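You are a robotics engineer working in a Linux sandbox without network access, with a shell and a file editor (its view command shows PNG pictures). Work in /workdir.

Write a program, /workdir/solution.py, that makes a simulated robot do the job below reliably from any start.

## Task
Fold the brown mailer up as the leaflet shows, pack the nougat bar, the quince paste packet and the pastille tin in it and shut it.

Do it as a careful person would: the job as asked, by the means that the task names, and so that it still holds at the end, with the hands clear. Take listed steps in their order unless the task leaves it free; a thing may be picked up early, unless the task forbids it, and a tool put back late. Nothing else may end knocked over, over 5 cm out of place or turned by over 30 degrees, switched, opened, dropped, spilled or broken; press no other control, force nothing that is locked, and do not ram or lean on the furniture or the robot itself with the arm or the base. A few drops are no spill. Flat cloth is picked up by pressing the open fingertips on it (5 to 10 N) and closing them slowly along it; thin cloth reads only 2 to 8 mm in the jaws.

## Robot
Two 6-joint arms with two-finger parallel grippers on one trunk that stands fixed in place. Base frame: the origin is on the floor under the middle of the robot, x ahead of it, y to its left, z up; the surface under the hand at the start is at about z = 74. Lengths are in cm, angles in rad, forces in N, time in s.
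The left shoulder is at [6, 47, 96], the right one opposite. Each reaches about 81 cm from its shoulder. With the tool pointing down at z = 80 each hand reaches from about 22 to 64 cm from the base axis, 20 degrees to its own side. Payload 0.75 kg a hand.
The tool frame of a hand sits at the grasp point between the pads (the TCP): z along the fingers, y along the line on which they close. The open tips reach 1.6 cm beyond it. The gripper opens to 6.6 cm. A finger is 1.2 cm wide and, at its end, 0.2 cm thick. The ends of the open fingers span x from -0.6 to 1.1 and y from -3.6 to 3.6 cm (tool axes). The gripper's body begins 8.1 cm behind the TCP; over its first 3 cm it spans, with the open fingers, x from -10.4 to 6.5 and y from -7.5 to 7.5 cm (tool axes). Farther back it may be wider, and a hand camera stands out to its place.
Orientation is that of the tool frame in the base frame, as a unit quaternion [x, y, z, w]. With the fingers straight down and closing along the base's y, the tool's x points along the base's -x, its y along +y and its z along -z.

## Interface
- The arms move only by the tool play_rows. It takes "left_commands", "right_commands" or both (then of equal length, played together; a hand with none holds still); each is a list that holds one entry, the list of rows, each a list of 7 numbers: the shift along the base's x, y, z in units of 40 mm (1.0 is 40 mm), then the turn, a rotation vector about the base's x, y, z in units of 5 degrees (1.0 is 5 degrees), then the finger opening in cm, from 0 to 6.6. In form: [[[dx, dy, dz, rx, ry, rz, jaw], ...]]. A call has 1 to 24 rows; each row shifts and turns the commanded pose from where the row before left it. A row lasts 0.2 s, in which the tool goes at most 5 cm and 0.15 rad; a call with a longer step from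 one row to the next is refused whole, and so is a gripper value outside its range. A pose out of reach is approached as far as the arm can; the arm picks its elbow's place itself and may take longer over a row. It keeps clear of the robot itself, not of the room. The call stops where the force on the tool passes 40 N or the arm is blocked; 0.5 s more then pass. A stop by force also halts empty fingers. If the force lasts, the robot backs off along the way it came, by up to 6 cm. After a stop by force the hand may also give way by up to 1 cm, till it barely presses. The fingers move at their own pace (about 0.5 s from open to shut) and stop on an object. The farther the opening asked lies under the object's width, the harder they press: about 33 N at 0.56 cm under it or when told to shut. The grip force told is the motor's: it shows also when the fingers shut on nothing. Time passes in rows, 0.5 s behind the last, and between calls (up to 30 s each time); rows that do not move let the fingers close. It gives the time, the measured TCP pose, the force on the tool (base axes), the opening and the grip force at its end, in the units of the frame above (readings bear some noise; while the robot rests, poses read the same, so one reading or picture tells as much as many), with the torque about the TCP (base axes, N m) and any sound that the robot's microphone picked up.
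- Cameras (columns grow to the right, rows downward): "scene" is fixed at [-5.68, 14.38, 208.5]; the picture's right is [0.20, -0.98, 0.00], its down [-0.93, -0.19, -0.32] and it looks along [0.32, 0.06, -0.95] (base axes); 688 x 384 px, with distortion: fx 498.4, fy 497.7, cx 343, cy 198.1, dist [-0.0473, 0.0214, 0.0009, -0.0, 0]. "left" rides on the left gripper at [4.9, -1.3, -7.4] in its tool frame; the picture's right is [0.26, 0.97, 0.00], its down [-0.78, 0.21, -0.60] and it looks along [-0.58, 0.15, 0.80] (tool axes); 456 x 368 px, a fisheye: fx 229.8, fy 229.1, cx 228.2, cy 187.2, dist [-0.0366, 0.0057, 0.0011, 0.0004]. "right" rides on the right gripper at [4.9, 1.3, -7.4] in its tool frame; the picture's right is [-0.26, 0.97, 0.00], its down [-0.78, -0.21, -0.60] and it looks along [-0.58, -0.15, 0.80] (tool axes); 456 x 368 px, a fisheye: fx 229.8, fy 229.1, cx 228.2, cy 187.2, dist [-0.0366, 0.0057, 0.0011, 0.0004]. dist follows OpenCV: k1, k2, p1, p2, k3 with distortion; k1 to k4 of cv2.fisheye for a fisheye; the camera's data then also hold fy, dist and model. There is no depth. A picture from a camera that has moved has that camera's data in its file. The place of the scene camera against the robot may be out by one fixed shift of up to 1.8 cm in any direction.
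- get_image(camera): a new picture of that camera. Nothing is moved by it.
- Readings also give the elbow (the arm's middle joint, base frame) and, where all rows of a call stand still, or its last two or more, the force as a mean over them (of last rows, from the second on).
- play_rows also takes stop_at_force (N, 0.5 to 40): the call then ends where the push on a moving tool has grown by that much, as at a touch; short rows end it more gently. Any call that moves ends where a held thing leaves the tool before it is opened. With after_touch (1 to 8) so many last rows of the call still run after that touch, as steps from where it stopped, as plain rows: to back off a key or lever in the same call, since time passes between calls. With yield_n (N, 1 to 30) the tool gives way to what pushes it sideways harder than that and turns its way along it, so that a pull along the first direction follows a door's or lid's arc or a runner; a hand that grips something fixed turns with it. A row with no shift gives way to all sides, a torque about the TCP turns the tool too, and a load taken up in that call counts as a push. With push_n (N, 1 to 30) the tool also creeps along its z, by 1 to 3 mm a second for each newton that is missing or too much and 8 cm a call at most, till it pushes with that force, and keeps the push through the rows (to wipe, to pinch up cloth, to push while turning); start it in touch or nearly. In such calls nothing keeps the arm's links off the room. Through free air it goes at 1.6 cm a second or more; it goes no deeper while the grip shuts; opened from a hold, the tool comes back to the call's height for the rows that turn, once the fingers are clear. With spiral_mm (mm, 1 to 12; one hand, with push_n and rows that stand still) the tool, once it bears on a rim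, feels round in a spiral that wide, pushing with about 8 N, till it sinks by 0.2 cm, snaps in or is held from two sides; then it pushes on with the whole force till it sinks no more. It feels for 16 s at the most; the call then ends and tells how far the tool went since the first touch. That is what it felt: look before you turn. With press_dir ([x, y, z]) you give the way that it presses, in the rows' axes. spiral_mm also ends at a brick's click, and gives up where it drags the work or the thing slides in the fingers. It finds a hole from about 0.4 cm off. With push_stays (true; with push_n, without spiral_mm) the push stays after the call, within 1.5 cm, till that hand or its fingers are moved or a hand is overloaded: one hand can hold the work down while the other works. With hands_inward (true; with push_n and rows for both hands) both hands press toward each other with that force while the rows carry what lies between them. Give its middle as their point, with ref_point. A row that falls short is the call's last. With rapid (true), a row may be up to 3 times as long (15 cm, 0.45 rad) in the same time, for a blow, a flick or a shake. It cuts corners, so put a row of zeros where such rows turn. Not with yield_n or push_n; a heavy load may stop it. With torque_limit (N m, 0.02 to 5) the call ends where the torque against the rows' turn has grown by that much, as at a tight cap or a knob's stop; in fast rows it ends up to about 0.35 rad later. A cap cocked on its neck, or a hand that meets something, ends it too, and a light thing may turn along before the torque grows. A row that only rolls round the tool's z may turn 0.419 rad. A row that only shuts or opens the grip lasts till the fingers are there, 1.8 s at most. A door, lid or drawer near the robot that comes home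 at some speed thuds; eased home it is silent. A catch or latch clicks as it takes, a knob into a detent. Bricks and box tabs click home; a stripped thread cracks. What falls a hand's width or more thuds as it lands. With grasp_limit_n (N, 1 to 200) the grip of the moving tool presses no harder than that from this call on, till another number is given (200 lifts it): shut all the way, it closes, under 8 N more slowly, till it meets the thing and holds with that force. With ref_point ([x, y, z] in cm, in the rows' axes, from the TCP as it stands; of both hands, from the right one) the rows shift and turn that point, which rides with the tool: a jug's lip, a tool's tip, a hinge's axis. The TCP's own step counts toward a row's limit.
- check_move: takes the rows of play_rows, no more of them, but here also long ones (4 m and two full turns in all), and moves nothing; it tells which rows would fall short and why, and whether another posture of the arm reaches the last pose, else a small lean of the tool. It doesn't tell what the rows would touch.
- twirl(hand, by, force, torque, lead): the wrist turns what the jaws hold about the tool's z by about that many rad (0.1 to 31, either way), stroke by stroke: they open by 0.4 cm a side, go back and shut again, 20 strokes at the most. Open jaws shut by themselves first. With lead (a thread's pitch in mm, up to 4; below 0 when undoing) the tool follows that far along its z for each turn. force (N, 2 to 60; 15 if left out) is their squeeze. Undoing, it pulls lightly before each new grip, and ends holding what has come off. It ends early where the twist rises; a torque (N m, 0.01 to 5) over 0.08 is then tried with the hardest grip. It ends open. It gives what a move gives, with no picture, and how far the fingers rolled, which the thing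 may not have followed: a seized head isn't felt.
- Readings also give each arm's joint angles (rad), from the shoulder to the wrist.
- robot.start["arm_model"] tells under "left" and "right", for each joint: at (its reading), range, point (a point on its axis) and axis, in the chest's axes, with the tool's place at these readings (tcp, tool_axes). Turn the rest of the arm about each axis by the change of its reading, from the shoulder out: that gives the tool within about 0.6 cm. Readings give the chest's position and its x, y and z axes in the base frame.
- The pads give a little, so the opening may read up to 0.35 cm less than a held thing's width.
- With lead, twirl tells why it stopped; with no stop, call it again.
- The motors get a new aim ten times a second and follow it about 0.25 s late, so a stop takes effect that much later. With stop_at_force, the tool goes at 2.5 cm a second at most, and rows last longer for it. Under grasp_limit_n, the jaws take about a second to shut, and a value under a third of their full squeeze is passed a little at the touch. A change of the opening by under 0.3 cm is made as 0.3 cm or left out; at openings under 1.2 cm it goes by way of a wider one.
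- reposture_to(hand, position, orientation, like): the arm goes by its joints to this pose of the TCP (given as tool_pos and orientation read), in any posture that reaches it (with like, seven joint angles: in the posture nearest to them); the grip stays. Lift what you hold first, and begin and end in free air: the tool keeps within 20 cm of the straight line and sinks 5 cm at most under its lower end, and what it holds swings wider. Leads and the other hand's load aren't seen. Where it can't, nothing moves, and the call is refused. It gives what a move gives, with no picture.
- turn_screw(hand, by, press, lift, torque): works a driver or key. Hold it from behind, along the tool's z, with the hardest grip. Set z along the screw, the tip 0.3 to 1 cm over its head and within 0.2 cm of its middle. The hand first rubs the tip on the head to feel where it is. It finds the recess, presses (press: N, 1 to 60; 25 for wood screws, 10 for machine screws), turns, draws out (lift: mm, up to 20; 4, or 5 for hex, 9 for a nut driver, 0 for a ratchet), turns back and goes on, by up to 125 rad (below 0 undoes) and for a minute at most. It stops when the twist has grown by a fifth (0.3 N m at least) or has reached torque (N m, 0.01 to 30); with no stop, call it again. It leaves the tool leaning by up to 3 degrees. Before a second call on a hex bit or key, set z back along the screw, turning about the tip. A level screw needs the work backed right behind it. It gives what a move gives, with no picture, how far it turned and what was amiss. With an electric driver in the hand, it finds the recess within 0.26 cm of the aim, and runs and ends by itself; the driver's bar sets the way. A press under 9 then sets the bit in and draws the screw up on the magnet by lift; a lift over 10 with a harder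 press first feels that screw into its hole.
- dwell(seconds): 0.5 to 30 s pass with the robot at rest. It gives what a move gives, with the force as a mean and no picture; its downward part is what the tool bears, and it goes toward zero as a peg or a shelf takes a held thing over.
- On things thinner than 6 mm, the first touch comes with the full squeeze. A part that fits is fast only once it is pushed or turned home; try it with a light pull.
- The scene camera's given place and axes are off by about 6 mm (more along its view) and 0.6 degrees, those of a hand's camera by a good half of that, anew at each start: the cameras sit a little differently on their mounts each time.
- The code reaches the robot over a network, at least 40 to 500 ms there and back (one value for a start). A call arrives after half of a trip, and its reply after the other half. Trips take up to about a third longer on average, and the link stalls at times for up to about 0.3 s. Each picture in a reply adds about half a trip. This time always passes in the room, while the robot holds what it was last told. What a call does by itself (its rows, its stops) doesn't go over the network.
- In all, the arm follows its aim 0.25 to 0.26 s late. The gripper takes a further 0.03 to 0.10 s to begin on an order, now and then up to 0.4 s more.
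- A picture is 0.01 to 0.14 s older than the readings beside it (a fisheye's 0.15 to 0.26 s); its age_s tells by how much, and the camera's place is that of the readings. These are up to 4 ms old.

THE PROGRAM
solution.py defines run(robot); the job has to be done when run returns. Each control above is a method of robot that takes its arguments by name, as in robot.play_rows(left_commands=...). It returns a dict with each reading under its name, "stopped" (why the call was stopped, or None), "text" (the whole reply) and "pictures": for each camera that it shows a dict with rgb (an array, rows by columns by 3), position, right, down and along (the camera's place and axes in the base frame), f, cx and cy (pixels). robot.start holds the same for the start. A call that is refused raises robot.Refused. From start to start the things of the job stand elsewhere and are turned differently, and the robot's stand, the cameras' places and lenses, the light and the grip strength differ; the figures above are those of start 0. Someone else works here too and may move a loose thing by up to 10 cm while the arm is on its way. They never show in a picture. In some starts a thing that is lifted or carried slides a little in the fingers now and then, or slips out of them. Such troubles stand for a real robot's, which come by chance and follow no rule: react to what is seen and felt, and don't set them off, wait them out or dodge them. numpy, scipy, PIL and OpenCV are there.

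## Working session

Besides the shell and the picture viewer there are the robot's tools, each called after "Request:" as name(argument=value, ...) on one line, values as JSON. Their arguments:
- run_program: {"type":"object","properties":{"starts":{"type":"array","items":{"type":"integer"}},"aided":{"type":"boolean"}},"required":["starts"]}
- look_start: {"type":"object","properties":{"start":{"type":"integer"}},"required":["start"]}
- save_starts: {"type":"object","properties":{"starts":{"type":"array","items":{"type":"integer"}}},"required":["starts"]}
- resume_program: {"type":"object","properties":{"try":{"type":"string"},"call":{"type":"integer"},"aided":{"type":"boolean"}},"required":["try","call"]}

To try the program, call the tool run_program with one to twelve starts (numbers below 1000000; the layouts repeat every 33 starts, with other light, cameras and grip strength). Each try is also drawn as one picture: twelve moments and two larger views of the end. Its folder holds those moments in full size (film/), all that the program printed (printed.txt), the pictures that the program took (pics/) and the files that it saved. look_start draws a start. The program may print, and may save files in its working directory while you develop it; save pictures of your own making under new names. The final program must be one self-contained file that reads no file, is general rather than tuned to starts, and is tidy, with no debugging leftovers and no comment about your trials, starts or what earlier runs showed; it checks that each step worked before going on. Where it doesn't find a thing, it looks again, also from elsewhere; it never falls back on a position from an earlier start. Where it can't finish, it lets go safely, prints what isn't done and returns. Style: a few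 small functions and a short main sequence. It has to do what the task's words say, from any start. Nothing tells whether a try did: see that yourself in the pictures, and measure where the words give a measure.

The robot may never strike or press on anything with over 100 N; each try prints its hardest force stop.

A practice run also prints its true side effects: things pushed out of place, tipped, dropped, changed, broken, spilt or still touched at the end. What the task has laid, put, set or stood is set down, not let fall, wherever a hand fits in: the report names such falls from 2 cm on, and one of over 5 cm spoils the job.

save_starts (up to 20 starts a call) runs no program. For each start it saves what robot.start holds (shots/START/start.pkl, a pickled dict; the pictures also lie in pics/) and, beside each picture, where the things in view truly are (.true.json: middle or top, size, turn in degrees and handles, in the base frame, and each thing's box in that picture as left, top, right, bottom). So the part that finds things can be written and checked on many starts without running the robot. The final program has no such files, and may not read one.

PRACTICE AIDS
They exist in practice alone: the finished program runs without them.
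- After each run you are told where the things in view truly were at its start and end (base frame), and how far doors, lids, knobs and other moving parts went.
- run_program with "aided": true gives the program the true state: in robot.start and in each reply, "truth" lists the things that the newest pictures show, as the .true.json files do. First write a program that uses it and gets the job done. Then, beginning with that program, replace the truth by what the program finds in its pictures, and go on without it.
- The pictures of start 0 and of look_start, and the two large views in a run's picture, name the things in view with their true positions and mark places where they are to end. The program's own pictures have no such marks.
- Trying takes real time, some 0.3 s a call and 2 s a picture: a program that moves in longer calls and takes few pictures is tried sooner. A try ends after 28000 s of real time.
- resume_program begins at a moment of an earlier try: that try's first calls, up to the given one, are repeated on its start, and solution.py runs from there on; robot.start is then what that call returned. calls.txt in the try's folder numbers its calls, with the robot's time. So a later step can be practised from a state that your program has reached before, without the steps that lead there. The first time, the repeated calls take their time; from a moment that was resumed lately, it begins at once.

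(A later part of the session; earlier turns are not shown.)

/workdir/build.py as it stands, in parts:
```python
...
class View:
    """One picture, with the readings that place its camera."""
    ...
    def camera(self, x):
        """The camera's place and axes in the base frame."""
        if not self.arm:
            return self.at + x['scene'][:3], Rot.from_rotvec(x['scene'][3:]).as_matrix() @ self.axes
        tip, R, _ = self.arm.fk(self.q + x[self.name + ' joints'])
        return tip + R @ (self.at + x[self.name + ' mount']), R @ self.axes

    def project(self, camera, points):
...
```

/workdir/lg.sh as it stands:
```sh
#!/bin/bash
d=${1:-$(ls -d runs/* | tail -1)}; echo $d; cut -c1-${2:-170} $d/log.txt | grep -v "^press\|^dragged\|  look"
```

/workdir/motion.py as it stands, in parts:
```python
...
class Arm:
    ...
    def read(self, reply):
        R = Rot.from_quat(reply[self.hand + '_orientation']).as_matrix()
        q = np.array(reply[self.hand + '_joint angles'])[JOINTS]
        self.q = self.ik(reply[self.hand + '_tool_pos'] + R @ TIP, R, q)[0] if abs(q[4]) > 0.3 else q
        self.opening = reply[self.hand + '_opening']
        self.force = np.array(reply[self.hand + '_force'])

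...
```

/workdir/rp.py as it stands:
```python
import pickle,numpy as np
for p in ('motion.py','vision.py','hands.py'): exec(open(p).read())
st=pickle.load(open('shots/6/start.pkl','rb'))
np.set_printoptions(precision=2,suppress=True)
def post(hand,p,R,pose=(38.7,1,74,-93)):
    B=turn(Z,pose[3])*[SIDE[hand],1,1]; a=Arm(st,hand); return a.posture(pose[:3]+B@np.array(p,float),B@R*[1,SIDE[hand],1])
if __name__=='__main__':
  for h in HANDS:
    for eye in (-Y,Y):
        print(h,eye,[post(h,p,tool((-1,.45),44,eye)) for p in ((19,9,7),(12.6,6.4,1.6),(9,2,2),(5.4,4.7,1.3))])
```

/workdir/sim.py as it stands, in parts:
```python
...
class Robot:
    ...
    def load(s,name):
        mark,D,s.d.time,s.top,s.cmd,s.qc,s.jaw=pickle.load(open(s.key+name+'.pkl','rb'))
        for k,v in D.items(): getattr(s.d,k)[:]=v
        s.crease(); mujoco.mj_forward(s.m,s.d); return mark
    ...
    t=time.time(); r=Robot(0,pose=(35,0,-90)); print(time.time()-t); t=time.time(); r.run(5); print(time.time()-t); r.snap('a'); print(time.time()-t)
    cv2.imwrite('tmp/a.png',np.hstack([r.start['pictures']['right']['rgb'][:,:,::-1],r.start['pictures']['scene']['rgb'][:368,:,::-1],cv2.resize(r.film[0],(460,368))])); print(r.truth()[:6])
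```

Request:
run_program(starts=[40,61,65,26,39,45], aided=true)

```text
start 40: the program ran to its end; ended at 466 s after 265 calls; force stops 1, the hardest at 40 N; side effects: none; picture: runs/030_start40/film.png
truly, at the start (base frame, cm): brown mailer middle [29.0, 13.3, 74.1], turned -61.0 degrees; nougat bar middle [36.5, 42.9, 74.8], turned -31.0 degrees; brown mailer inside top [29.4, 13.5, 74.3], turned -61.0 degrees; quince paste packet middle [35.9, -23.2, 74.8], turned 156.0 degrees; pastille tin middle [35.1, 57.7, 74.8], turned 106.0 degrees; brown mailer right front ear middle [26.9, -1.0, 74.1], turned to -0.0 degrees (shut 90.0, open 0.0); brown mailer right outer wall middle [35.1, 2.2, 74.1], turned to -0.0 degrees (shut 90.0, open 0.0); brown mailer front wall middle [21.2, 9.0, 74.1], turned to 0.0 degrees (shut 90.0, open 0.0); brown mailer right wall top middle [36.8, -0.9, 74.1], turned to 0.0 degrees (shut 90.0, open 0.0); brown mailer right inner wall middle [38.5, -4.0, 74.1], turned to 0.0 degrees (shut 90.0, open 0.0); brown mailer right back ear middle [42.2, 7.4, 74.1], turned to 0.0 degrees (shut 90.0, open 0.0); brown mailer back wall middle [36.8, 17.6, 74.1], turned to -0.0 degrees (shut 90.0, open 0.0); brown mailer left front ear middle [15.8, 19.2, 74.1], turned to -0.0 degrees (shut 90.0, open 0.0); brown mailer left outer wall middle [23.0, 24.3, 74.1], turned to -0.0 degrees (shut 90.0, open 0.0); brown mailer right lid wing middle [49.6, 12.5, 74.1], turned to 0.0 degrees (shut 90.0, open 0.0); brown mailer left back ear middle [31.2, 27.6, 74.1], turned to 0.0 degrees (shut 90.0, open 0.0)
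truly, at the end (base frame, cm): brown mailer middle [38.3, 3.1, 74.1], turned -118.0 degrees; nougat bar middle [36.5, 42.9, 74.8], turned -31.0 degrees; brown mailer inside top [38.7, 2.9, 74.3], turned -118.0 degrees; quince paste packet middle [46.9, -25.6, 74.8], turned -28.0 degrees; brown mailer right inner wall middle [33.0, -6.9, 82.3], turned to 56.6 degrees (shut 90.0, open 0.0); brown mailer right wall top middle [32.0, -8.7, 79.6], turned to 24.6 degrees (shut 90.0, open 0.0); brown mailer right front ear middle [30.9, -3.4, 77.5], turned to 83.5 degrees (shut 90.0, open 0.0); brown mailer left inner wall middle [47.6, 20.2, 75.7], turned to 21.0 degrees (shut 90.0, open 0.0); brown mailer right outer wall middle [32.9, -6.9, 76.7], turned to 51.8 degrees (shut 90.0, open 0.0); brown mailer left wall top middle [46.0, 17.3, 74.4], turned to 0.5 degrees (shut 90.0, open 0.0); brown mailer left front ear middle [39.9, 13.3, 77.5], turned to 74.0 degrees (shut 90.0, open 0.0); brown mailer right back ear middle [37.6, -6.9, 77.9], turned to 86.0 degrees (shut 90.0, open 0.0); brown mailer left back ear middle [46.3, 9.0, 77.9], turned to 90.3 degrees (shut 90.0, open 0.0); brown mailer left outer wall middle [44.3, 14.2, 74.3], turned to 2.1 degrees (shut 90.0, open 0.0); brown mailer left lid wing middle [54.4, 6.5, 82.7], turned to 0.0 degrees (shut 90.0, open 0.0); brown mailer right lid wing middle [44.4, -12.2, 82.6], turned to -2.4 degrees (shut 90.0, open 0.0)
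truly, parts that move: brown mailer right front ear turns from 90 (shut) to 0 (open) degrees: -0 at the start, -29.7 to 159.9 on the way, 83.5 at the end; brown mailer right outer wall turns from 90 (shut) to 0 (open) degrees: -0 at the start, -0 to 91.4 on the way, 51.8 at the end; brown mailer front wall turns from 90 (shut) to 0 (open) degrees: 0 at the start, 0 to 147.5 on the way, 84.9 at the end; brown mailer right wall top turns from 90 (shut) to 0 (open) degrees: 0 at the start, -1.6 to 34.2 on the way, 24.6 at the end; brown mailer right inner wall turns from 90 (shut) to 0 (open) degrees: 0 at the start, 0 to 98.9 on the way, 56.6 at the end; brown mailer right back ear turns from 90 (shut) to 0 (open) degrees: 0 at the start, -3.2 to 164.7 on the way, 86 at the end; brown mailer back wall turns from 90 (shut) to 0 (open) degrees: -0 at the start, -0.1 to 136.2 on the way, 82.8 at the end; brown mailer left front ear turns from 90 (shut) to 0 (open) degrees: -0 at the start, -29.7 to 138 on the way, 74 at the end

start 61: the program ran to its end; ended at 81 s after 42 calls; force stops 0; side effects: none; picture: runs/030_start61/film.png
truly, at the start (base frame, cm): brown mailer middle [31.4, 22.6, 74.1], turned -124.0 degrees; nougat bar middle [33.3, 56.6, 74.8], turned 174.0 degrees; brown mailer inside top [31.7, 22.4, 74.3], turned -124.0 degrees; quince paste packet middle [27.1, -19.7, 74.8], turned 41.0 degrees; pastille tin middle [49.2, 41.9, 74.8], turned -23.0 degrees; brown mailer right back ear middle [32.3, 8.2, 74.1], turned to 0.0 degrees (shut 90.0, open 0.0); brown mailer right wall top middle [22.4, 9.1, 74.1], turned to 0.0 degrees (shut 90.0, open 0.0); brown mailer right inner wall middle [20.4, 6.2, 74.1], turned to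 0.0 degrees (shut 90.0, open 0.0); brown mailer right outer wall middle [24.4, 12.1, 74.1], turned to -0.0 degrees (shut 90.0, open 0.0); brown mailer right lid wing middle [40.2, 4.0, 74.1], turned to 0.0 degrees (shut 90.0, open 0.0); brown mailer back wall middle [38.8, 17.6, 74.1], turned to -0.0 degrees (shut 90.0, open 0.0); brown mailer right front ear middle [17.7, 17.9, 74.1], turned to -0.0 degrees (shut 90.0, open 0.0); brown mailer lid middle [46.0, 12.8, 74.1], turned to -0.0 degrees (shut 90.0, open 0.0); brown mailer left front ear middle [30.5, 37.0, 74.1], turned to -0.0 degrees (shut 90.0, open 0.0); brown mailer front wall middle [24.0, 27.5, 74.1], turned to 0.0 degrees (shut 90.0, open 0.0); brown mailer left wall top middle [40.3, 36.1, 74.1], turned to 0.0 degrees (shut 90.0, open 0.0)
truly, at the end (base frame, cm): brown mailer middle [31.4, 22.6, 74.1], turned -124.0 degrees; nougat bar middle [33.3, 56.6, 74.8], turned 174.0 degrees; brown mailer inside top [31.7, 22.4, 74.3], turned -124.0 degrees; quince paste packet middle [47.9, -23.3, 74.8], turned 180.0 degrees; pastille tin middle [49.2, 41.9, 74.8], turned -23.0 degrees; brown mailer right wall top middle [22.4, 9.1, 74.1], turned to 0.0 degrees (shut 90.0, open 0.0); brown mailer right outer wall middle [24.4, 12.1, 74.1], turned to -0.0 degrees (shut 90.0, open 0.0); brown mailer left outer wall middle [38.4, 33.1, 74.1], turned to -0.0 degrees (shut 90.0, open 0.0); brown mailer left wall top middle [40.3, 36.1, 74.1], turned to 0.0 degrees (shut 90.0, open 0.0); brown mailer right inner wall middle [20.4, 6.2, 74.1], turned to 0.0 degrees (shut 90.0, open 0.0); brown mailer left inner wall middle [42.3, 39.0, 74.1], turned to 0.0 degrees (shut 90.0, open 0.0); brown mailer right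 back ear middle [32.3, 8.2, 74.1], turned to 0.0 degrees (shut 90.0, open 0.0); brown mailer left back ear middle [45.0, 27.3, 74.1], turned to 0.0 degrees (shut 90.0, open 0.0); brown mailer right front ear middle [17.7, 17.9, 74.1], turned to -0.0 degrees (shut 90.0, open 0.0); brown mailer left front ear middle [30.5, 37.0, 74.1], turned to -0.0 degrees (shut 90.0, open 0.0); brown mailer back wall middle [38.8, 17.6, 74.1], turned to -0.0 degrees (shut 90.0, open 0.0)
truly, parts that move: brown mailer right back ear turns from 90 (shut) to 0 (open) degrees: 0 at the start, 0 to 0 on the way, 0 at the end; brown mailer right wall top turns from 90 (shut) to 0 (open) degrees: 0 at the start, 0 to 0 on the way, 0 at the end; brown mailer right inner wall turns from 90 (shut) to 0 (open) degrees: 0 at the start, 0 to 0 on the way, 0 at the end; brown mailer right outer wall turns from 90 (shut) to 0 (open) degrees: -0 at the start, -0 to -0 on the way, -0 at the end; brown mailer right lid wing turns from 90 (shut) to 0 (open) degrees: 0 at the start, 0 to 0 on the way, 0 at the end; brown mailer back wall turns from 90 (shut) to 0 (open) degrees: -0 at the start, -0 to -0 on the way, -0 at the end; brown mailer right front ear turns from 90 (shut) to 0 (open) degrees: -0 at the start, -0 to -0 on the way, -0 at the end; brown mailer lid turns from 90 (shut) to 0 (open) degrees: -0 at the start, -0 to -0 on the way, -0 at the end

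start 65: the program ran to its end; ended at 340 s after 197 calls; force stops 1, the hardest at 60 N; side effects: treat box is still touched; treat box right front ear is still touched; picture: runs/030_start65/film.png
truly, at the start (base frame, cm): brown mailer middle [30.3, 16.0, 74.1], turned -88.0 degrees; nougat bar middle [40.1, 52.9, 74.8], turned 121.0 degrees; brown mailer inside top [30.7, 16.0, 74.3], turned -88.0 degrees; quince paste packet middle [39.1, -16.5, 74.8], turned -90.0 degrees; pastille tin middle [45.9, 36.6, 74.8], turned 72.0 degrees; brown mailer right outer wall middle [30.7, 3.4, 74.1], turned to -0.0 degrees (shut 90.0, open 0.0); brown mailer right wall top middle [30.8, -0.2, 74.1], turned to 0.0 degrees (shut 90.0, open 0.0); brown mailer right inner wall middle [30.9, -3.7, 74.1], turned to 0.0 degrees (shut 90.0, open 0.0); brown mailer right front ear middle [21.9, 4.3, 74.1], turned to -0.0 degrees (shut 90.0, open 0.0); brown mailer right back ear middle [39.4, 4.8, 74.1], turned to 0.0 degrees (shut 90.0, open 0.0); brown mailer front wall middle [21.5, 15.8, 74.1], turned to 0.0 degrees (shut 90.0, open 0.0); brown mailer back wall middle [39.2, 16.3, 74.1], turned to -0.0 degrees (shut 90.0, open 0.0); brown mailer right lid wing middle [48.3, 6.0, 74.1], turned to 0.0 degrees (shut 90.0, open 0.0); brown mailer left inner wall middle [29.7, 35.7, 74.1], turned to 0.0 degrees (shut 90.0, open 0.0); brown mailer left wall top middle [29.8, 32.2, 74.1], turned to 0.0 degrees (shut 90.0, open 0.0); brown mailer lid middle [48.0, 16.6, 74.1], turned to -0.0 degrees (shut 90.0, open 0.0)
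truly, at the end (base frame, cm): brown mailer middle [37.8, 2.3, 74.1], turned -100.0 degrees; nougat bar middle [40.1, 52.9, 74.8], turned 121.0 degrees; brown mailer inside top [38.2, 2.2, 74.3], turned -100.0 degrees; quince paste packet middle [46.1, -26.5, 74.8], turned 139.0 degrees; pastille tin middle [45.9, 36.6, 74.8], turned 72.0 degrees; brown mailer right front ear middle [28.6, -7.8, 76.8], turned to -11.5 degrees (shut 90.0, open 0.0); brown mailer front wall middle [31.0, 3.4, 77.1], turned to 67.0 degrees (shut 90.0, open 0.0); brown mailer right wall top middle [35.1, -13.7, 74.2], turned to -1.1 degrees (shut 90.0, open 0.0); brown mailer right outer wall middle [35.7, -10.2, 74.2], turned to 0.1 degrees (shut 90.0, open 0.0); brown mailer right inner wall middle [34.5, -17.1, 74.9], turned to 14.5 degrees (shut 90.0, open 0.0); brown mailer left front ear middle [32.5, 14.8, 76.8], turned to -11.2 degrees (shut 90.0, open 0.0); brown mailer left outer wall middle [39.9, 14.7, 74.2], turned to 0.1 degrees (shut 90.0, open 0.0); brown mailer back wall middle [44.6, 1.1, 77.2], turned to 67.5 degrees (shut 90.0, open 0.0); brown mailer left back ear middle [46.5, 12.4, 77.0], turned to -1.3 degrees (shut 90.0, open 0.0); brown mailer left wall top middle [40.5, 18.2, 74.2], turned to 0.1 degrees (shut 90.0, open 0.0); brown mailer right back ear middle [40.7, -7.5, 78.0], turned to 86.8 degrees (shut 90.0, open 0.0)
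truly, parts that move: brown mailer right outer wall turns from 90 (shut) to 0 (open) degrees: -0 at the start, -0 to 0.1 on the way, 0.1 at the end; brown mailer right wall top turns from 90 (shut) to 0 (open) degrees: 0 at the start, -1.2 to 0.4 on the way, -1.1 at the end; brown mailer right inner wall turns from 90 (shut) to 0 (open) degrees: 0 at the start, 0 to 45.5 on the way, 14.5 at the end; brown mailer right front ear turns from 90 (shut) to 0 (open) degrees: -0 at the start, -29.5 to -0 on the way, -11.5 at the end; brown mailer right back ear turns from 90 (shut) to 0 (open) degrees: 0 at the start, -1.9 to 167.1 on the way, 86.8 at the end; brown mailer front wall turns from 90 (shut) to 0 (open) degrees: 0 at the start, 0 to 147.5 on the way, 67 at the end; brown mailer back wall turns from 90 (shut) to 0 (open) degrees: -0 at the start, -0.1 to 135.4 on the way, 67.5 at the end; brown mailer right lid wing turns from 90 (shut) to 0 (open) degrees: 0 at the start, -19.3 to 39.3 on the way, -2.2 at the end

start 26: the program ran to its end; ended at 33 s after 25 calls; force stops 0; side effects: none; picture: runs/030_start26/film.png
truly, at the start (base frame, cm): brown mailer middle [35.4, 8.8, 74.1], turned -106.0 degrees; nougat bar middle [24.3, 36.8, 74.8], turned -24.0 degrees; brown mailer inside top [35.8, 8.7, 74.3], turned -106.0 degrees; quince paste packet middle [24.2, -23.4, 74.8], turned -14.0 degrees; pastille tin middle [45.0, 44.9, 74.8], turned -174.0 degrees; brown mailer right outer wall middle [31.8, -3.3, 74.1], turned to -0.0 degrees (shut 90.0, open 0.0); brown mailer right back ear middle [40.6, -4.7, 74.1], turned to 0.0 degrees (shut 90.0, open 0.0); brown mailer right wall top middle [30.8, -6.7, 74.1], turned to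 0.0 degrees (shut 90.0, open 0.0); brown mailer right inner wall middle [29.8, -10.1, 74.1], turned to 0.0 degrees (shut 90.0, open 0.0); brown mailer left inner wall middle [41.0, 27.7, 74.1], turned to 0.0 degrees (shut 90.0, open 0.0); brown mailer right front ear middle [23.7, 0.2, 74.1], turned to -0.0 degrees (shut 90.0, open 0.0); brown mailer back wall middle [43.9, 6.3, 74.1], turned to -0.0 degrees (shut 90.0, open 0.0); brown mailer right lid wing middle [49.3, -6.4, 74.1], turned to 0.0 degrees (shut 90.0, open 0.0); brown mailer left wall top middle [40.0, 24.3, 74.1], turned to 0.0 degrees (shut 90.0, open 0.0); brown mailer left front ear middle [30.2, 22.3, 74.1], turned to -0.0 degrees (shut 90.0, open 0.0); brown mailer left outer wall middle [38.9, 20.9, 74.1], turned to -0.0 degrees (shut 90.0, open 0.0)
truly, at the end (base frame, cm): brown mailer middle [35.4, 8.8, 74.1], turned -106.0 degrees; nougat bar middle [24.3, 36.8, 74.8], turned -24.0 degrees; brown mailer inside top [35.8, 8.7, 74.3], turned -106.0 degrees; quince paste packet middle [33.1, -25.2, 74.8], turned -15.0 degrees; pastille tin middle [45.0, 44.9, 74.8], turned -174.0 degrees; brown mailer front wall middle [26.9, 11.3, 74.1], turned to 0.0 degrees (shut 90.0, open 0.0); brown mailer left outer wall middle [38.9, 20.9, 74.1], turned to -0.0 degrees (shut 90.0, open 0.0); brown mailer left front ear middle [30.2, 22.3, 74.1], turned to -0.0 degrees (shut 90.0, open 0.0); brown mailer back wall middle [43.9, 6.3, 74.1], turned to -0.0 degrees (shut 90.0, open 0.0); brown mailer left wall top middle [40.0, 24.3, 74.1], turned to 0.0 degrees (shut 90.0, open 0.0); brown mailer left back ear middle [47.0, 17.3, 74.1], turned to 0.0 degrees (shut 90.0, open 0.0); brown mailer right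 front ear middle [23.7, 0.2, 74.1], turned to -0.0 degrees (shut 90.0, open 0.0); brown mailer left inner wall middle [41.0, 27.7, 74.1], turned to 0.0 degrees (shut 90.0, open 0.0); brown mailer right outer wall middle [31.8, -3.3, 74.1], turned to -0.0 degrees (shut 90.0, open 0.0); brown mailer right inner wall middle [29.8, -10.1, 74.1], turned to 0.0 degrees (shut 90.0, open 0.0); brown mailer right back ear middle [40.6, -4.7, 74.1], turned to 0.0 degrees (shut 90.0, open 0.0)
truly, parts that move: brown mailer right outer wall turns from 90 (shut) to 0 (open) degrees: -0 at the start, -0 to -0 on the way, -0 at the end; brown mailer right back ear turns from 90 (shut) to 0 (open) degrees: 0 at the start, 0 to 0 on the way, 0 at the end; brown mailer right wall top turns from 90 (shut) to 0 (open) degrees: 0 at the start, 0 to 0 on the way, 0 at the end; brown mailer right inner wall turns from 90 (shut) to 0 (open) degrees: 0 at the start, 0 to 0 on the way, 0 at the end; brown mailer left inner wall turns from 90 (shut) to 0 (open) degrees: 0 at the start, 0 to 0 on the way, 0 at the end; brown mailer right front ear turns from 90 (shut) to 0 (open) degrees: -0 at the start, -0 to -0 on the way, -0 at the end; brown mailer back wall turns from 90 (shut) to 0 (open) degrees: -0 at the start, -0 to -0 on the way, -0 at the end; brown mailer right lid wing turns from 90 (shut) to 0 (open) degrees: 0 at the start, 0 to 0 on the way, 0 at the end

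start 39: the program ran to its end; ended at 36 s after 26 calls; force stops 0; side effects: treat quince was dropped, not set down; quince paste packet was let fall 10 cm into its place; picture: runs/030_start39/film.png
truly, at the start (base frame, cm): brown mailer middle [34.0, 12.4, 74.1], turned -94.0 degrees; nougat bar middle [26.1, 46.5, 74.8], turned 12.0 degrees; brown mailer inside top [34.4, 12.4, 74.3], turned -94.0 degrees; quince paste packet middle [24.4, -17.4, 74.8], turned -137.0 degrees; pastille tin middle [40.6, 44.3, 74.8], turned 46.0 degrees; brown mailer right front ear middle [24.5, 1.5, 74.1], turned to -0.0 degrees (shut 90.0, open 0.0); brown mailer right outer wall middle [33.2, -0.1, 74.1], turned to -0.0 degrees (shut 90.0, open 0.0); brown mailer right wall top middle [33.0, -3.7, 74.1], turned to 0.0 degrees (shut 90.0, open 0.0); brown mailer front wall middle [25.1, 13.0, 74.1], turned to 0.0 degrees (shut 90.0, open 0.0); brown mailer right inner wall middle [32.7, -7.2, 74.1], turned to 0.0 degrees (shut 90.0, open 0.0); brown mailer right back ear middle [42.0, 0.4, 74.1], turned to 0.0 degrees (shut 90.0, open 0.0); brown mailer back wall middle [42.9, 11.9, 74.1], turned to -0.0 degrees (shut 90.0, open 0.0); brown mailer left inner wall middle [35.3, 32.1, 74.1], turned to 0.0 degrees (shut 90.0, open 0.0); brown mailer left wall top middle [35.0, 28.6, 74.1], turned to 0.0 degrees (shut 90.0, open 0.0); brown mailer left front ear middle [26.0, 24.5, 74.1], turned to -0.0 degrees (shut 90.0, open 0.0); brown mailer left outer wall middle [34.8, 25.0, 74.1], turned to -0.0 degrees (shut 90.0, open 0.0)
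truly, at the end (base frame, cm): brown mailer middle [34.0, 12.4, 74.1], turned -94.0 degrees; nougat bar middle [26.1, 46.5, 74.8], turned 12.0 degrees; brown mailer inside top [34.4, 12.4, 74.3], turned -94.0 degrees; quince paste packet middle [24.5, -17.1, 74.8], turned -137.0 degrees; pastille tin middle [40.6, 44.3, 74.8], turned 46.0 degrees; brown mailer front wall middle [25.1, 13.0, 74.1], turned to 0.0 degrees (shut 90.0, open 0.0); brown mailer back wall middle [42.9, 11.9, 74.1], turned to -0.0 degrees (shut 90.0, open 0.0); brown mailer left outer wall middle [34.8, 25.0, 74.1], turned to -0.0 degrees (shut 90.0, open 0.0); brown mailer right outer wall middle [33.2, -0.1, 74.1], turned to -0.0 degrees (shut 90.0, open 0.0); brown mailer left front ear middle [26.0, 24.5, 74.1], turned to -0.0 degrees (shut 90.0, open 0.0); brown mailer right front ear middle [24.5, 1.5, 74.1], turned to -0.0 degrees (shut 90.0, open 0.0); brown mailer left back ear middle [43.5, 23.3, 74.1], turned to 0.0 degrees (shut 90.0, open 0.0); brown mailer right back ear middle [42.0, 0.4, 74.1], turned to 0.0 degrees (shut 90.0, open 0.0); brown mailer left wall top middle [35.0, 28.6, 74.1], turned to 0.0 degrees (shut 90.0, open 0.0); brown mailer right wall top middle [33.0, -3.7, 74.1], turned to 0.0 degrees (shut 90.0, open 0.0); brown mailer right inner wall middle [32.7, -7.2, 74.1], turned to 0.0 degrees (shut 90.0, open 0.0)
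truly, parts that move: brown mailer right front ear turns from 90 (shut) to 0 (open) degrees: -0 at the start, -0 to -0 on the way, -0 at the end; brown mailer right outer wall turns from 90 (shut) to 0 (open) degrees: -0 at the start, -0 to -0 on the way, -0 at the end; brown mailer right wall top turns from 90 (shut) to 0 (open) degrees: 0 at the start, 0 to 0 on the way, 0 at the end; brown mailer front wall turns from 90 (shut) to 0 (open) degrees: 0 at the start, 0 to 0 on the way, 0 at the end; brown mailer right inner wall turns from 90 (shut) to 0 (open) degrees: 0 at the start, 0 to 0 on the way, 0 at the end; brown mailer right back ear turns from 90 (shut) to 0 (open) degrees: 0 at the start, 0 to 0 on the way, 0 at the end; brown mailer back wall turns from 90 (shut) to 0 (open) degrees: -0 at the start, -0 to -0 on the way, -0 at the end; brown mailer left inner wall turns from 90 (shut) to 0 (open) degrees: 0 at the start, 0 to 0 on the way, 0 at the end

start 45: the program ran to its end; ended at 373 s after 215 calls; force stops 1, the hardest at 40 N; side effects: treat quince on the floor; treat box right roll is still touched; treat box right inner is still touched; treat quince was dropped, not set down; quince paste packet was let fall 74 cm into its place; picture: runs/030_start45/film.png
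truly, at the start (base frame, cm): brown mailer middle [28.5, 10.8, 74.1], turned -101.0 degrees; nougat bar middle [31.1, 48.4, 74.8], turned -54.0 degrees; brown mailer inside top [28.9, 10.8, 74.3], turned -101.0 degrees; quince paste packet middle [45.0, -14.2, 74.8], turned -43.0 degrees; pastille tin middle [48.0, 38.3, 74.8], turned -113.0 degrees; brown mailer right outer wall middle [26.1, -1.5, 74.1], turned to -0.0 degrees (shut 90.0, open 0.0); brown mailer right back ear middle [35.0, -2.1, 74.1], turned to 0.0 degrees (shut 90.0, open 0.0); brown mailer back wall middle [37.3, 9.2, 74.1], turned to -0.0 degrees (shut 90.0, open 0.0); brown mailer right wall top middle [25.5, -5.1, 74.1], turned to 0.0 degrees (shut 90.0, open 0.0); brown mailer right front ear middle [17.7, 1.2, 74.1], turned to -0.0 degrees (shut 90.0, open 0.0); brown mailer front wall middle [19.8, 12.5, 74.1], turned to 0.0 degrees (shut 90.0, open 0.0); brown mailer right inner wall middle [24.8, -8.5, 74.1], turned to 0.0 degrees (shut 90.0, open 0.0); brown mailer left inner wall middle [32.2, 30.2, 74.1], turned to 0.0 degrees (shut 90.0, open 0.0); brown mailer left wall top middle [31.6, 26.7, 74.1], turned to 0.0 degrees (shut 90.0, open 0.0); brown mailer right lid wing middle [43.9, -2.9, 74.1], turned to 0.0 degrees (shut 90.0, open 0.0); brown mailer lid middle [45.8, 7.5, 74.1], turned to -0.0 degrees (shut 90.0, open 0.0)
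truly, at the end (base frame, cm): brown mailer middle [37.6, 1.3, 74.5], turned -100.0 degrees; nougat bar middle [31.1, 48.4, 74.8], turned -54.0 degrees; brown mailer inside top [38.0, 1.2, 74.6], turned -100.0 degrees; pastille tin middle [48.0, 38.3, 74.8], turned -113.0 degrees; brown mailer right wall top middle [35.5, -12.3, 79.7], turned to 1.3 degrees (shut 90.0, open 0.0); brown mailer right inner wall middle [35.4, -13.6, 83.0], turned to 18.8 degrees (shut 90.0, open 0.0); brown mailer right outer wall middle [35.7, -10.0, 77.0], turned to 49.9 degrees (shut 90.0, open 0.0); brown mailer right front ear middle [33.0, -7.1, 77.8], turned to 89.3 degrees (shut 90.0, open 0.0); brown mailer right back ear middle [40.7, -8.5, 78.1], turned to 89.1 degrees (shut 90.0, open 0.0); brown mailer left inner wall middle [41.0, 20.5, 75.4], turned to 17.3 degrees (shut 90.0, open 0.0); brown mailer left back ear middle [46.5, 11.4, 76.9], turned to -1.1 degrees (shut 90.0, open 0.0); brown mailer left wall top middle [40.3, 17.2, 74.5], turned to 0.1 degrees (shut 90.0, open 0.0); brown mailer left outer wall middle [39.7, 13.7, 74.5], turned to 0.0 degrees (shut 90.0, open 0.0); brown mailer left lid wing middle [53.0, 9.3, 81.7], turned to 1.1 degrees (shut 90.0, open 0.0); brown mailer right lid wing middle [49.3, -11.6, 81.6], turned to -2.3 degrees (shut 90.0, open 0.0); brown mailer left front ear middle [33.5, 13.6, 77.9], turned to -13.0 degrees (shut 90.0, open 0.0)
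truly, parts that move: brown mailer right outer wall turns from 90 (shut) to 0 (open) degrees: -0 at the start, -0.1 to 90.4 on the way, 49.9 at the end; brown mailer right back ear turns from 90 (shut) to 0 (open) degrees: 0 at the start, -3.1 to 172 on the way, 89.1 at the end; brown mailer back wall turns from 90 (shut) to 0 (open) degrees: -0 at the start, -0.4 to 136.1 on the way, 66.5 at the end; brown mailer right wall top turns from 90 (shut) to 0 (open) degrees: 0 at the start, -1.2 to 8.5 on the way, 1.3 at the end; brown mailer right front ear turns from 90 (shut) to 0 (open) degrees: -0 at the start, -27.9 to 171.6 on the way, 89.3 at the end; brown mailer front wall turns from 90 (shut) to 0 (open) degrees: 0 at the start, 0 to 147.1 on the way, 87.9 at the end; brown mailer right inner wall turns from 90 (shut) to 0 (open) degrees: 0 at the start, 0 to 44.5 on the way, 18.8 at the end; brown mailer left inner wall turns from 90 (shut) to 0 (open) degrees: 0 at the start, 0 to 45.7 on the way, 17.3 at the end
```

```bash
cd /workdir; for s in 40 65 45; do ./lg.sh runs/030_start$s 150 | grep -v "   shut\|   touch\|  drag 1.08"; done; for s in 61 26 39; do ./lg.sh runs/030_start$s 260 | tail -7; done
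```

```text
runs/030_start40
== place 0 0
calib [ 0.24 -0.2   0.    0.3 ] [ 0.42  0.01 -0.2  -0.32 -1.1  -1.38] [ 0.18 -0.09  0.09 -1.24 -1.14  2.08]
  good quince paste packet right [ 37.09 -22.36  74.45] 156.03751373291016 (array([ 36.49, -23.24,   0.  ]), 157.06790161132812, np.float64(0.18440284
gripped 4.39 r  
set [47.6, -23.1, 74.8] [ 48.5 -23.   74. ] r e [ 0.2 -0.5 -0.1]  
calib [ 0.59 -0.12  0.    0.24] [ 0.16  0.08 -0.28 -0.28 -1.06 -1.77] [ 0.24  0.1  -0.21 -1.5  -1.08  2.6 ]
== sides 57 91
  crease left inner (4, 18)
   top jaw 5.9 out -2.34 z 4.59 F [ 12. -10.  20.] box[0.1 0.4 0.7] Li=46
off l  Li=19
  crease right inner (4, 18)
   top jaw 5.89 out -2.49 z 4.67 F [13. -4. 18.] box[-0.2 -0.4  0.3] Ri=45
off r e [-0.4 -0.1  0.1]  Ri=18
  crease right wing (4, 18)
   top jaw 5.95 out -1.49 z 3.84 F [14. -7. 20.]  Rw=42
off r e [ 0.  -0.1 -0.4]  Rw=16
== crease 95 159
  crease front (12, 26, 0.8)
   top jaw 6.02 out -2.08 z 4.39 F [ 15. -13.  29.] box[-1.2  0.1 -0.5] F=41
TEXT ["right hand out of reach, approached as far as the arm can: row 1 (row 1: the arm can't take that pose from this posture; short by 0.0 cm and 0.
  STOP None
off r e [ 1.5 -0.1 -3.7]  F=17
== front 116 195
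hold l F [-12.  14.  22.]  
front 95 r e [-0.3 -0.6 -0.2]  F=88
front max 152 r e [-0.4 -0.5  0.6] F [ 3. -7. 15.]  Rfe=-23 F=145 Lfe=-23
dwelt r e [-0.3 -0.4  0.4]  Rfe=-30 Lfe=-30
out r e [-0.4  0.   0.1]  Rfe=-14 F=88 Lfe=-14
== back 132 234
hold l F [-19.  12.  24.]  F=80
under r F [  8. -16.   5.] box[ 0.1 -0.3 -1.6] Rw=25
pinch r  Rw=38
back max r  B=134 Rw=-16 lid=-82
dwelt r  Rbe=-3 lid=-84
out r e [0.3 0.2 0.5]  B=72 Rw=-2 lid=-47
== rears 157 287
hold l F [-9. 12. 22.]  
ear r box[-0.1 -1.  -0.1] Ri=14 Rbe=165 B=67
ear r e [ 0.5  0.3 -0.5] box[-0.1 -1.  -0.1] Rfe=160 F=75 Rbe=86
out r  Rfe=83
== rwall 170 316
nudge r  F=92
nudged r  F=88
swung r  Ro=64 Rt=9 Ri=34
under r  Ro=28 Rt=1 Ri=20
pushed r e [ 0.7  0.2 -0.5] F [14. -7.  6.]  Rfe=105 Ro=91 F=85 Rbe=93
back r e [ 0.2 -0.2 -0.4]  Rfe=84 Ro=55 Rbe=86
== pinch 184 344
astride l e [ 0.7  0.4 -0.3] box[0.7 3.7 2.8]t2 Rfe=91 Ro=90 Rbe=90
upright l e [ 0.8  0.3 -0.3] box[0.3 4.1 1.8]t3 Lo=3
held r e [ 0.7  0.1 -0.2] box[0.3 4.1 1.8]t3 
== rroll 196 364
roll r e [ 1.3  0.7 -0.9] F [19.  1.  6.] box[0.1 2.  5.8]t5 Rfe=98 Rbe=115 Li=14
  STOP stopped in row 9 (right hand): the force on the tool passed its limit at 40 N (the readings are from after the stop); the commanded pose is now
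roll r box[-1.2 -2.7 22.8]t2 Lbe=30
roll r e [0.3 0.6 1.3] F [20. -8. 18.] box[-1.6 -3.3 23.8] Rt=19
pinch 0.0 r e [ 0.  -0.   0.5] box[-1.2 -3.1 24.8] Rfe=91 Ri=36 Rbe=94
== switch 204 375
  LOST
rolled r e [ 0.1 -0.  -0.5]  Rfe=99 Ro=78 Rt=11 Ri=22 Rbe=89 Lbe=39
front held r e [-0.1  0.3  0.5] F [-19.  -8.  18.]  Rfe=89 Ro=82 F=91 Rt=28 Ri=99
switched l F [ -4. -17.  -2.]  B=85 Lbe=21
== lears 223 398
ear l F [ -3. -17.   5.]  Rt=31 Lo=0 Lbe=172
ear l e [ 1.5  0.5 -0.3] F [14. 17. -7.] box[ 0.4 -0.3 -2.8]t2 Lfe=138 Lbe=90
out l e [-0.2 -0.1 -0.8]  Lfe=74
== lwall 234 418
swung l e [ 0.1 -0.1 -0.8] F [ 4. 17. -5.]  Ri=95 Li=28
under l F [ 3. 13. -5.]  Li=25
pushed l e [ 0.1 -0.3 -0.8] F [ 4. 16. -7.]  Lfe=92
back l F [ -4. -16.   4.]  Lfe=74
== lroll 243 434
roll l F [ -5. -16.   5.]  Li=21
roll l e [ 0.1 -0.5 -0.9]  Lfe=80
roll l e [ 0.2 -0.4 -0.2]  
pinch 0.31 l  Lfe=89
== free 251 444
free r e [-0.2 -0.1  0.5]  Rfe=84 Ro=52 F=85 Rt=25 Ri=57 Rbe=86 Lfe=74
== last 265 465
time 464.6
runs/030_start65
== place 0 0
calib [ 0.84 -0.17 -0.   -0.34] [ 0.22 -0.01 -0.18  0.29 -2.72 -0.77] [-0.17  0.64 -0.36 -1.37 -1.25 -1.53]
  good quince paste packet right [ 40.   -16.8   74.45] 90.0 (array([ 40.1, -16.4,   0. ]), 90.0, np.float64(0.29999999999999893)) [39.1, -16.5, 74.8]
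gripped 4.45 r e [ 0.1 -0.5 -0.1]  
set [47.0, -22.7, 74.8] [ 48.5 -23.   74. ] r e [ 0.2 -0.4  0.2]  
calib [ 0.91 -0.15  0.    0.13] [-0.01 -0.2   0.17  0.36 -2.96 -0.61] [-0.28  0.46 -0.33 -1.62 -1.21 -1.7 ]
== sides 67 105
  crease left inner (4, 18)
   top jaw 4.08 out -3.00 z 3.28 F [ 9. -7.  5.] box[ 0.3  0.4 -0. ] 
off l  Li=4
  crease left inner (6, 21)
   top jaw 6.02 out -2.03 z 4.55 F [14. -9. 23.]  Li=48
off l  Li=20
  crease right inner (4, 18)
   top jaw 6.02 out -2.28 z 4.59 F [16. -6. 21.]  Ri=46
off r  Ri=19
  crease right wing (4, 18)
   top jaw 5.41 out -1.33 z 3.40 F [ 19. -10.  21.]  Rw=38
off r F [-9. 13. -2.]  Rw=14
== crease 117 185
  crease front (12, 26, 0.8)
   top jaw 5.98 out -2.23 z 4.35 F [ 15. -14.  28.] box[-1.3  0.   0.4] F=41
off r e [-0.5  0.5  0.1]  F=16
== front 145 226
hold l F [-12.  16.  18.]  
front 95 r e [-0.1 -0.4 -0.5] F [14. -9.  3.]  F=90
front max 152 r e [-0.4 -0.7  0.4] F [ 1. -8. 15.]  Rfe=-23 F=145 Lfe=-23
dwelt r e [-0.3 -0.6  0.1]  Rfe=-30 Lfe=-30
out r  Rfe=-14 F=88 Lfe=-14
== back 161 264
hold l F [-20.  16.  23.]  F=80
under r F [  9. -15.   3.]  Rw=28
pinch r  B=4 Rw=39
back max r e [-0.1 -0.4  0.4] box[ 0.3 -0.1  4.9] B=133 Rw=-19 lid=-82
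dwelt r e [-0.2 -0.6  0.1] box[ 0.3 -0.1  4.9] lid=-86
out r e [0.2 0.1 0.4]  B=72 Rw=-2 lid=-44
== rears 186 315
hold l F [-5.  7. 20.]  
ear r box[-0.  -0.5  0.1] Rbe=167 B=68
TEXT ["right hand out of reach, approached as far as the arm can: row 1 (row 1: the arm would meet the robot's body; short by 0.8 cm and 0.017 rad)"]
  STOP None
ear r F [12.  3. 16.] box[-0.  -0.5  0.1] Ri=14 Rbe=87
FAILED a move was stopped: stopped in row 5 (right hand): the force on the tool passed its limit at 60 N (the readings are from after the stop); the c
failed r box[-0.5 -1.1  0.1] F=67
time 339.3
runs/030_start45
== place 0 0
calib [-0.16 -0.35  0.    0.14] [-0.49 -0.7   0.77  2.33 -0.56  1.03] [ 1.76 -0.25  0.43 -4.89 -0.23 -5.18]
  good quince paste packet right [ 44.84 -14.55  74.45] 136.46879959106445 (array([ 45. , -14.4,   0. ]), 135.0, np.float64(0.22548294067382812)) [45.
gripped 4.46 r  
set [48.3, -22.8, 74.8] [ 48.5 -23.   74. ] r e [ 0.2 -0.5  0.5]  
calib [-0.41 -0.53  0.    0.13] [-0.16 -0.9   1.1   2.47 -0.88  1.3 ] [ 1.73 -0.48  0.77 -4.77 -0.22 -5.54]
== sides 49 67
  crease left inner (4, 18)
   top jaw 6.21 out -2.33 z 4.82 F [ 12. -10.  22.]  Li=46
off l e [-0.4  0.   0. ]  Li=17
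  crease right inner (4, 18)
   top jaw 4.02 out -3.06 z 3.38 F [11. -4.  6.]  
off r  
  crease right inner (6, 21)
   top jaw 3.83 out -2.98 z 3.22 F [ 8. -2. 10.]  
off r  
  crease right inner (5, 18)
   top jaw 5.56 out -2.48 z 4.68 F [12. -3. 22.] box[-0.2 -0.5 -0.2] Ri=44
off r  Ri=14
  crease right wing (4, 18)
   top jaw 5.62 out -1.64 z 3.75 F [12. -3. 17.]  Rw=40
off r e [ 0.   0.1 -0.5]  Rw=15
== crease 111 179
  crease front (12, 23, 0.8)
   top jaw 6.02 out -1.98 z 4.48 F [ 10. -13.  27.]  F=41
off r e [-0.2  0.2 -0.4]  F=15
== front 139 219
hold l F [-11.  12.  21.]  
front 95 r e [-0.3 -0.6 -0.3]  F=86
front max 152 r e [-0.5 -0.8  0.6] F [ 3. -8. 15.]  Rfe=-19 F=144 Lfe=-19
dwelt r e [-0.5 -0.6  0.4] F [-1. -5. 13.]  Rfe=-28 F=147 Lfe=-28
out r  Rfe=-13 F=88 Lfe=-13
== back 155 256
hold l e [0.1 0.  0.4] F [-10.  10.  22.]  F=81
under r  Rw=24
pinch r e [-0.3 -0.1  0.5]  B=3 Rw=38
back max r e [-0.2 -0.2  0.4] box[0.3 0.1 1.5] B=134 Rw=-17 lid=-80
dwelt r e [-0.2 -0.4  0.2] box[0.3 0.1 1.5] Rbe=-3 lid=-83
TEXT ['heard: thud']
out r e [0.3 0.3 0.5]  B=72 Rw=-2 lid=-46
== rears 180 306
hold l e [ 0.1 -0.   0.4] F [-11.  15.  22.]  
ear r  Rbe=172 B=67
ear r e [ 0.4  0.1 -0.6]  Rbe=89 Rfe=172 F=67
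out r  Rfe=89 F=71
== rwall 193 334
nudge r  F=92
nudged r  F=88
swung r e [ 0.2  0.1 -0.5]  Ro=64 Rt=8 Ri=32
under r  Ro=28 Rt=1 Ri=19
pushed r e [ 0.6  0.2 -0.8] F [13. -6.  5.]  Ro=90
back r e [ 0.2 -0.1 -0.5]  Ro=53
== pinch 208 361
FAILED a move was stopped: stopped in row 24 (left hand): the force on the tool passed its limit at 40 N (the readings are from after the stop); the c
failed r e [ 0.3 -0.1 -0.4] t3 Ro=50
time 372.8
gripped 4.39 r  
set [47.9, -23.3, 74.8] [ 48.5 -23.   74. ] r  
  drag 1.08 {'left': (14, 0), 'right': (14, 0)}
TEXT ["right hand out of reach, approached as far as the arm can: row 20 (row 20: the arm would meet the robot's body; short by 0.6 cm and 0.0 rad)"]
FAILED a move was stopped: out of reach
failed r  
time 80.2
== place 0 0
calib [-0.55 -0.55 -0.   -0.66] [ 1.09 -0.27  0.06  0.58 -0.51 -0.91] [-0.16 -0.55  1.18 -1.37  1.58  2.52]
  good quince paste packet right [ 23.64 -23.74  74.45] 165.96376037597656 (array([ 23.59, -23.62,   0.  ]), 165.96376037597656, np.float64(0.308176422119141)) [24.2, -23.4, 74.8] -14.0 [-0.55 -0.55 -0.   -0.66]
gripped 0.06 r  
FAILED the quince paste packet is not in the fingers
failed r e [-0.4  0.2 -0.1]  
time 33.0
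== place 0 0
calib [ 0.53  0.07  0.   -0.22] [ 1.49  0.33 -0.55 -4.04 -1.63  3.15] [-0.88  0.77 -1.29  0.55  1.98 -0.76]
  good quince paste packet right [ 25.1  -17.2   74.45] 45.0 (array([ 24.78, -17.08,   0.  ]), 43.45184326171875, np.float64(0.4072299957275396)) [24.4, -17.4, 74.8] -137.0 [ 0.53  0.07  0.   -0.22]
gripped 4.4 r  
FAILED a move was stopped: stopped in row 7 (right hand): the held thing left the tool; the commanded pose is now the measured one
failed r  
time 35.7
```

```bash
cd /workdir && cat > sv.py <<'E'
"""python sv.py RUN t0 t1 [cams] [n]: montage of the views taken in that time span"""
import sys,pickle
exec(open('rp.py').read().split("if __name__")[0])
ims=[]
for run in sys.argv[1].split(','):
  D=pickle.load(open(f'runs/{run}/views.pkl','rb')); cams=sys.argv[4] if len(sys.argv)>4 else 's'; last=None
  for s in D['shots']:
    if float(sys.argv[2])<=s['t']<=float(sys.argv[3]) and s['cam'][0] in cams:
        im=cv2.imdecode(s['pic']['rgb'],1)
        if s['cam']=='scene':
            v=View('scene',{**s['pic'],'rgb':im}); c=v.camera(s['x']); m=np.array([*s['truth']['brown mailer']['centre'][:2],78]); p=v.project(c,m); r=int(s['pic']['f']*30/np.linalg.norm(m-c[0]))
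            im=cv2.resize(cv2.getRectSubPix(im,(2*r,int(1.6*r)),tuple(map(float,p))),(456,368),interpolation=cv2.INTER_CUBIC)
        im=(255*(im[:,:,::-1]/255.)**.7).astype(np.uint8).copy(); cv2.putText(im,f"{run[-2:]} {s['t']:.0f} {s['tag'][:14]}",(3,14),0,.5,(0,0,255),1); ims.append(im)
n=int(sys.argv[5]) if len(sys.argv)>5 else 4; ims=ims[:3*n]; ims+=[ims[0]*0]*(-len(ims)%n)
cv2.imwrite('tmp/a.png',np.vstack([np.hstack(ims[k:k+n]) for k in range(0,len(ims),n)]))
E
python sv.py 030_start40,030_start45 343 376 s
```

```text
(no output)
```

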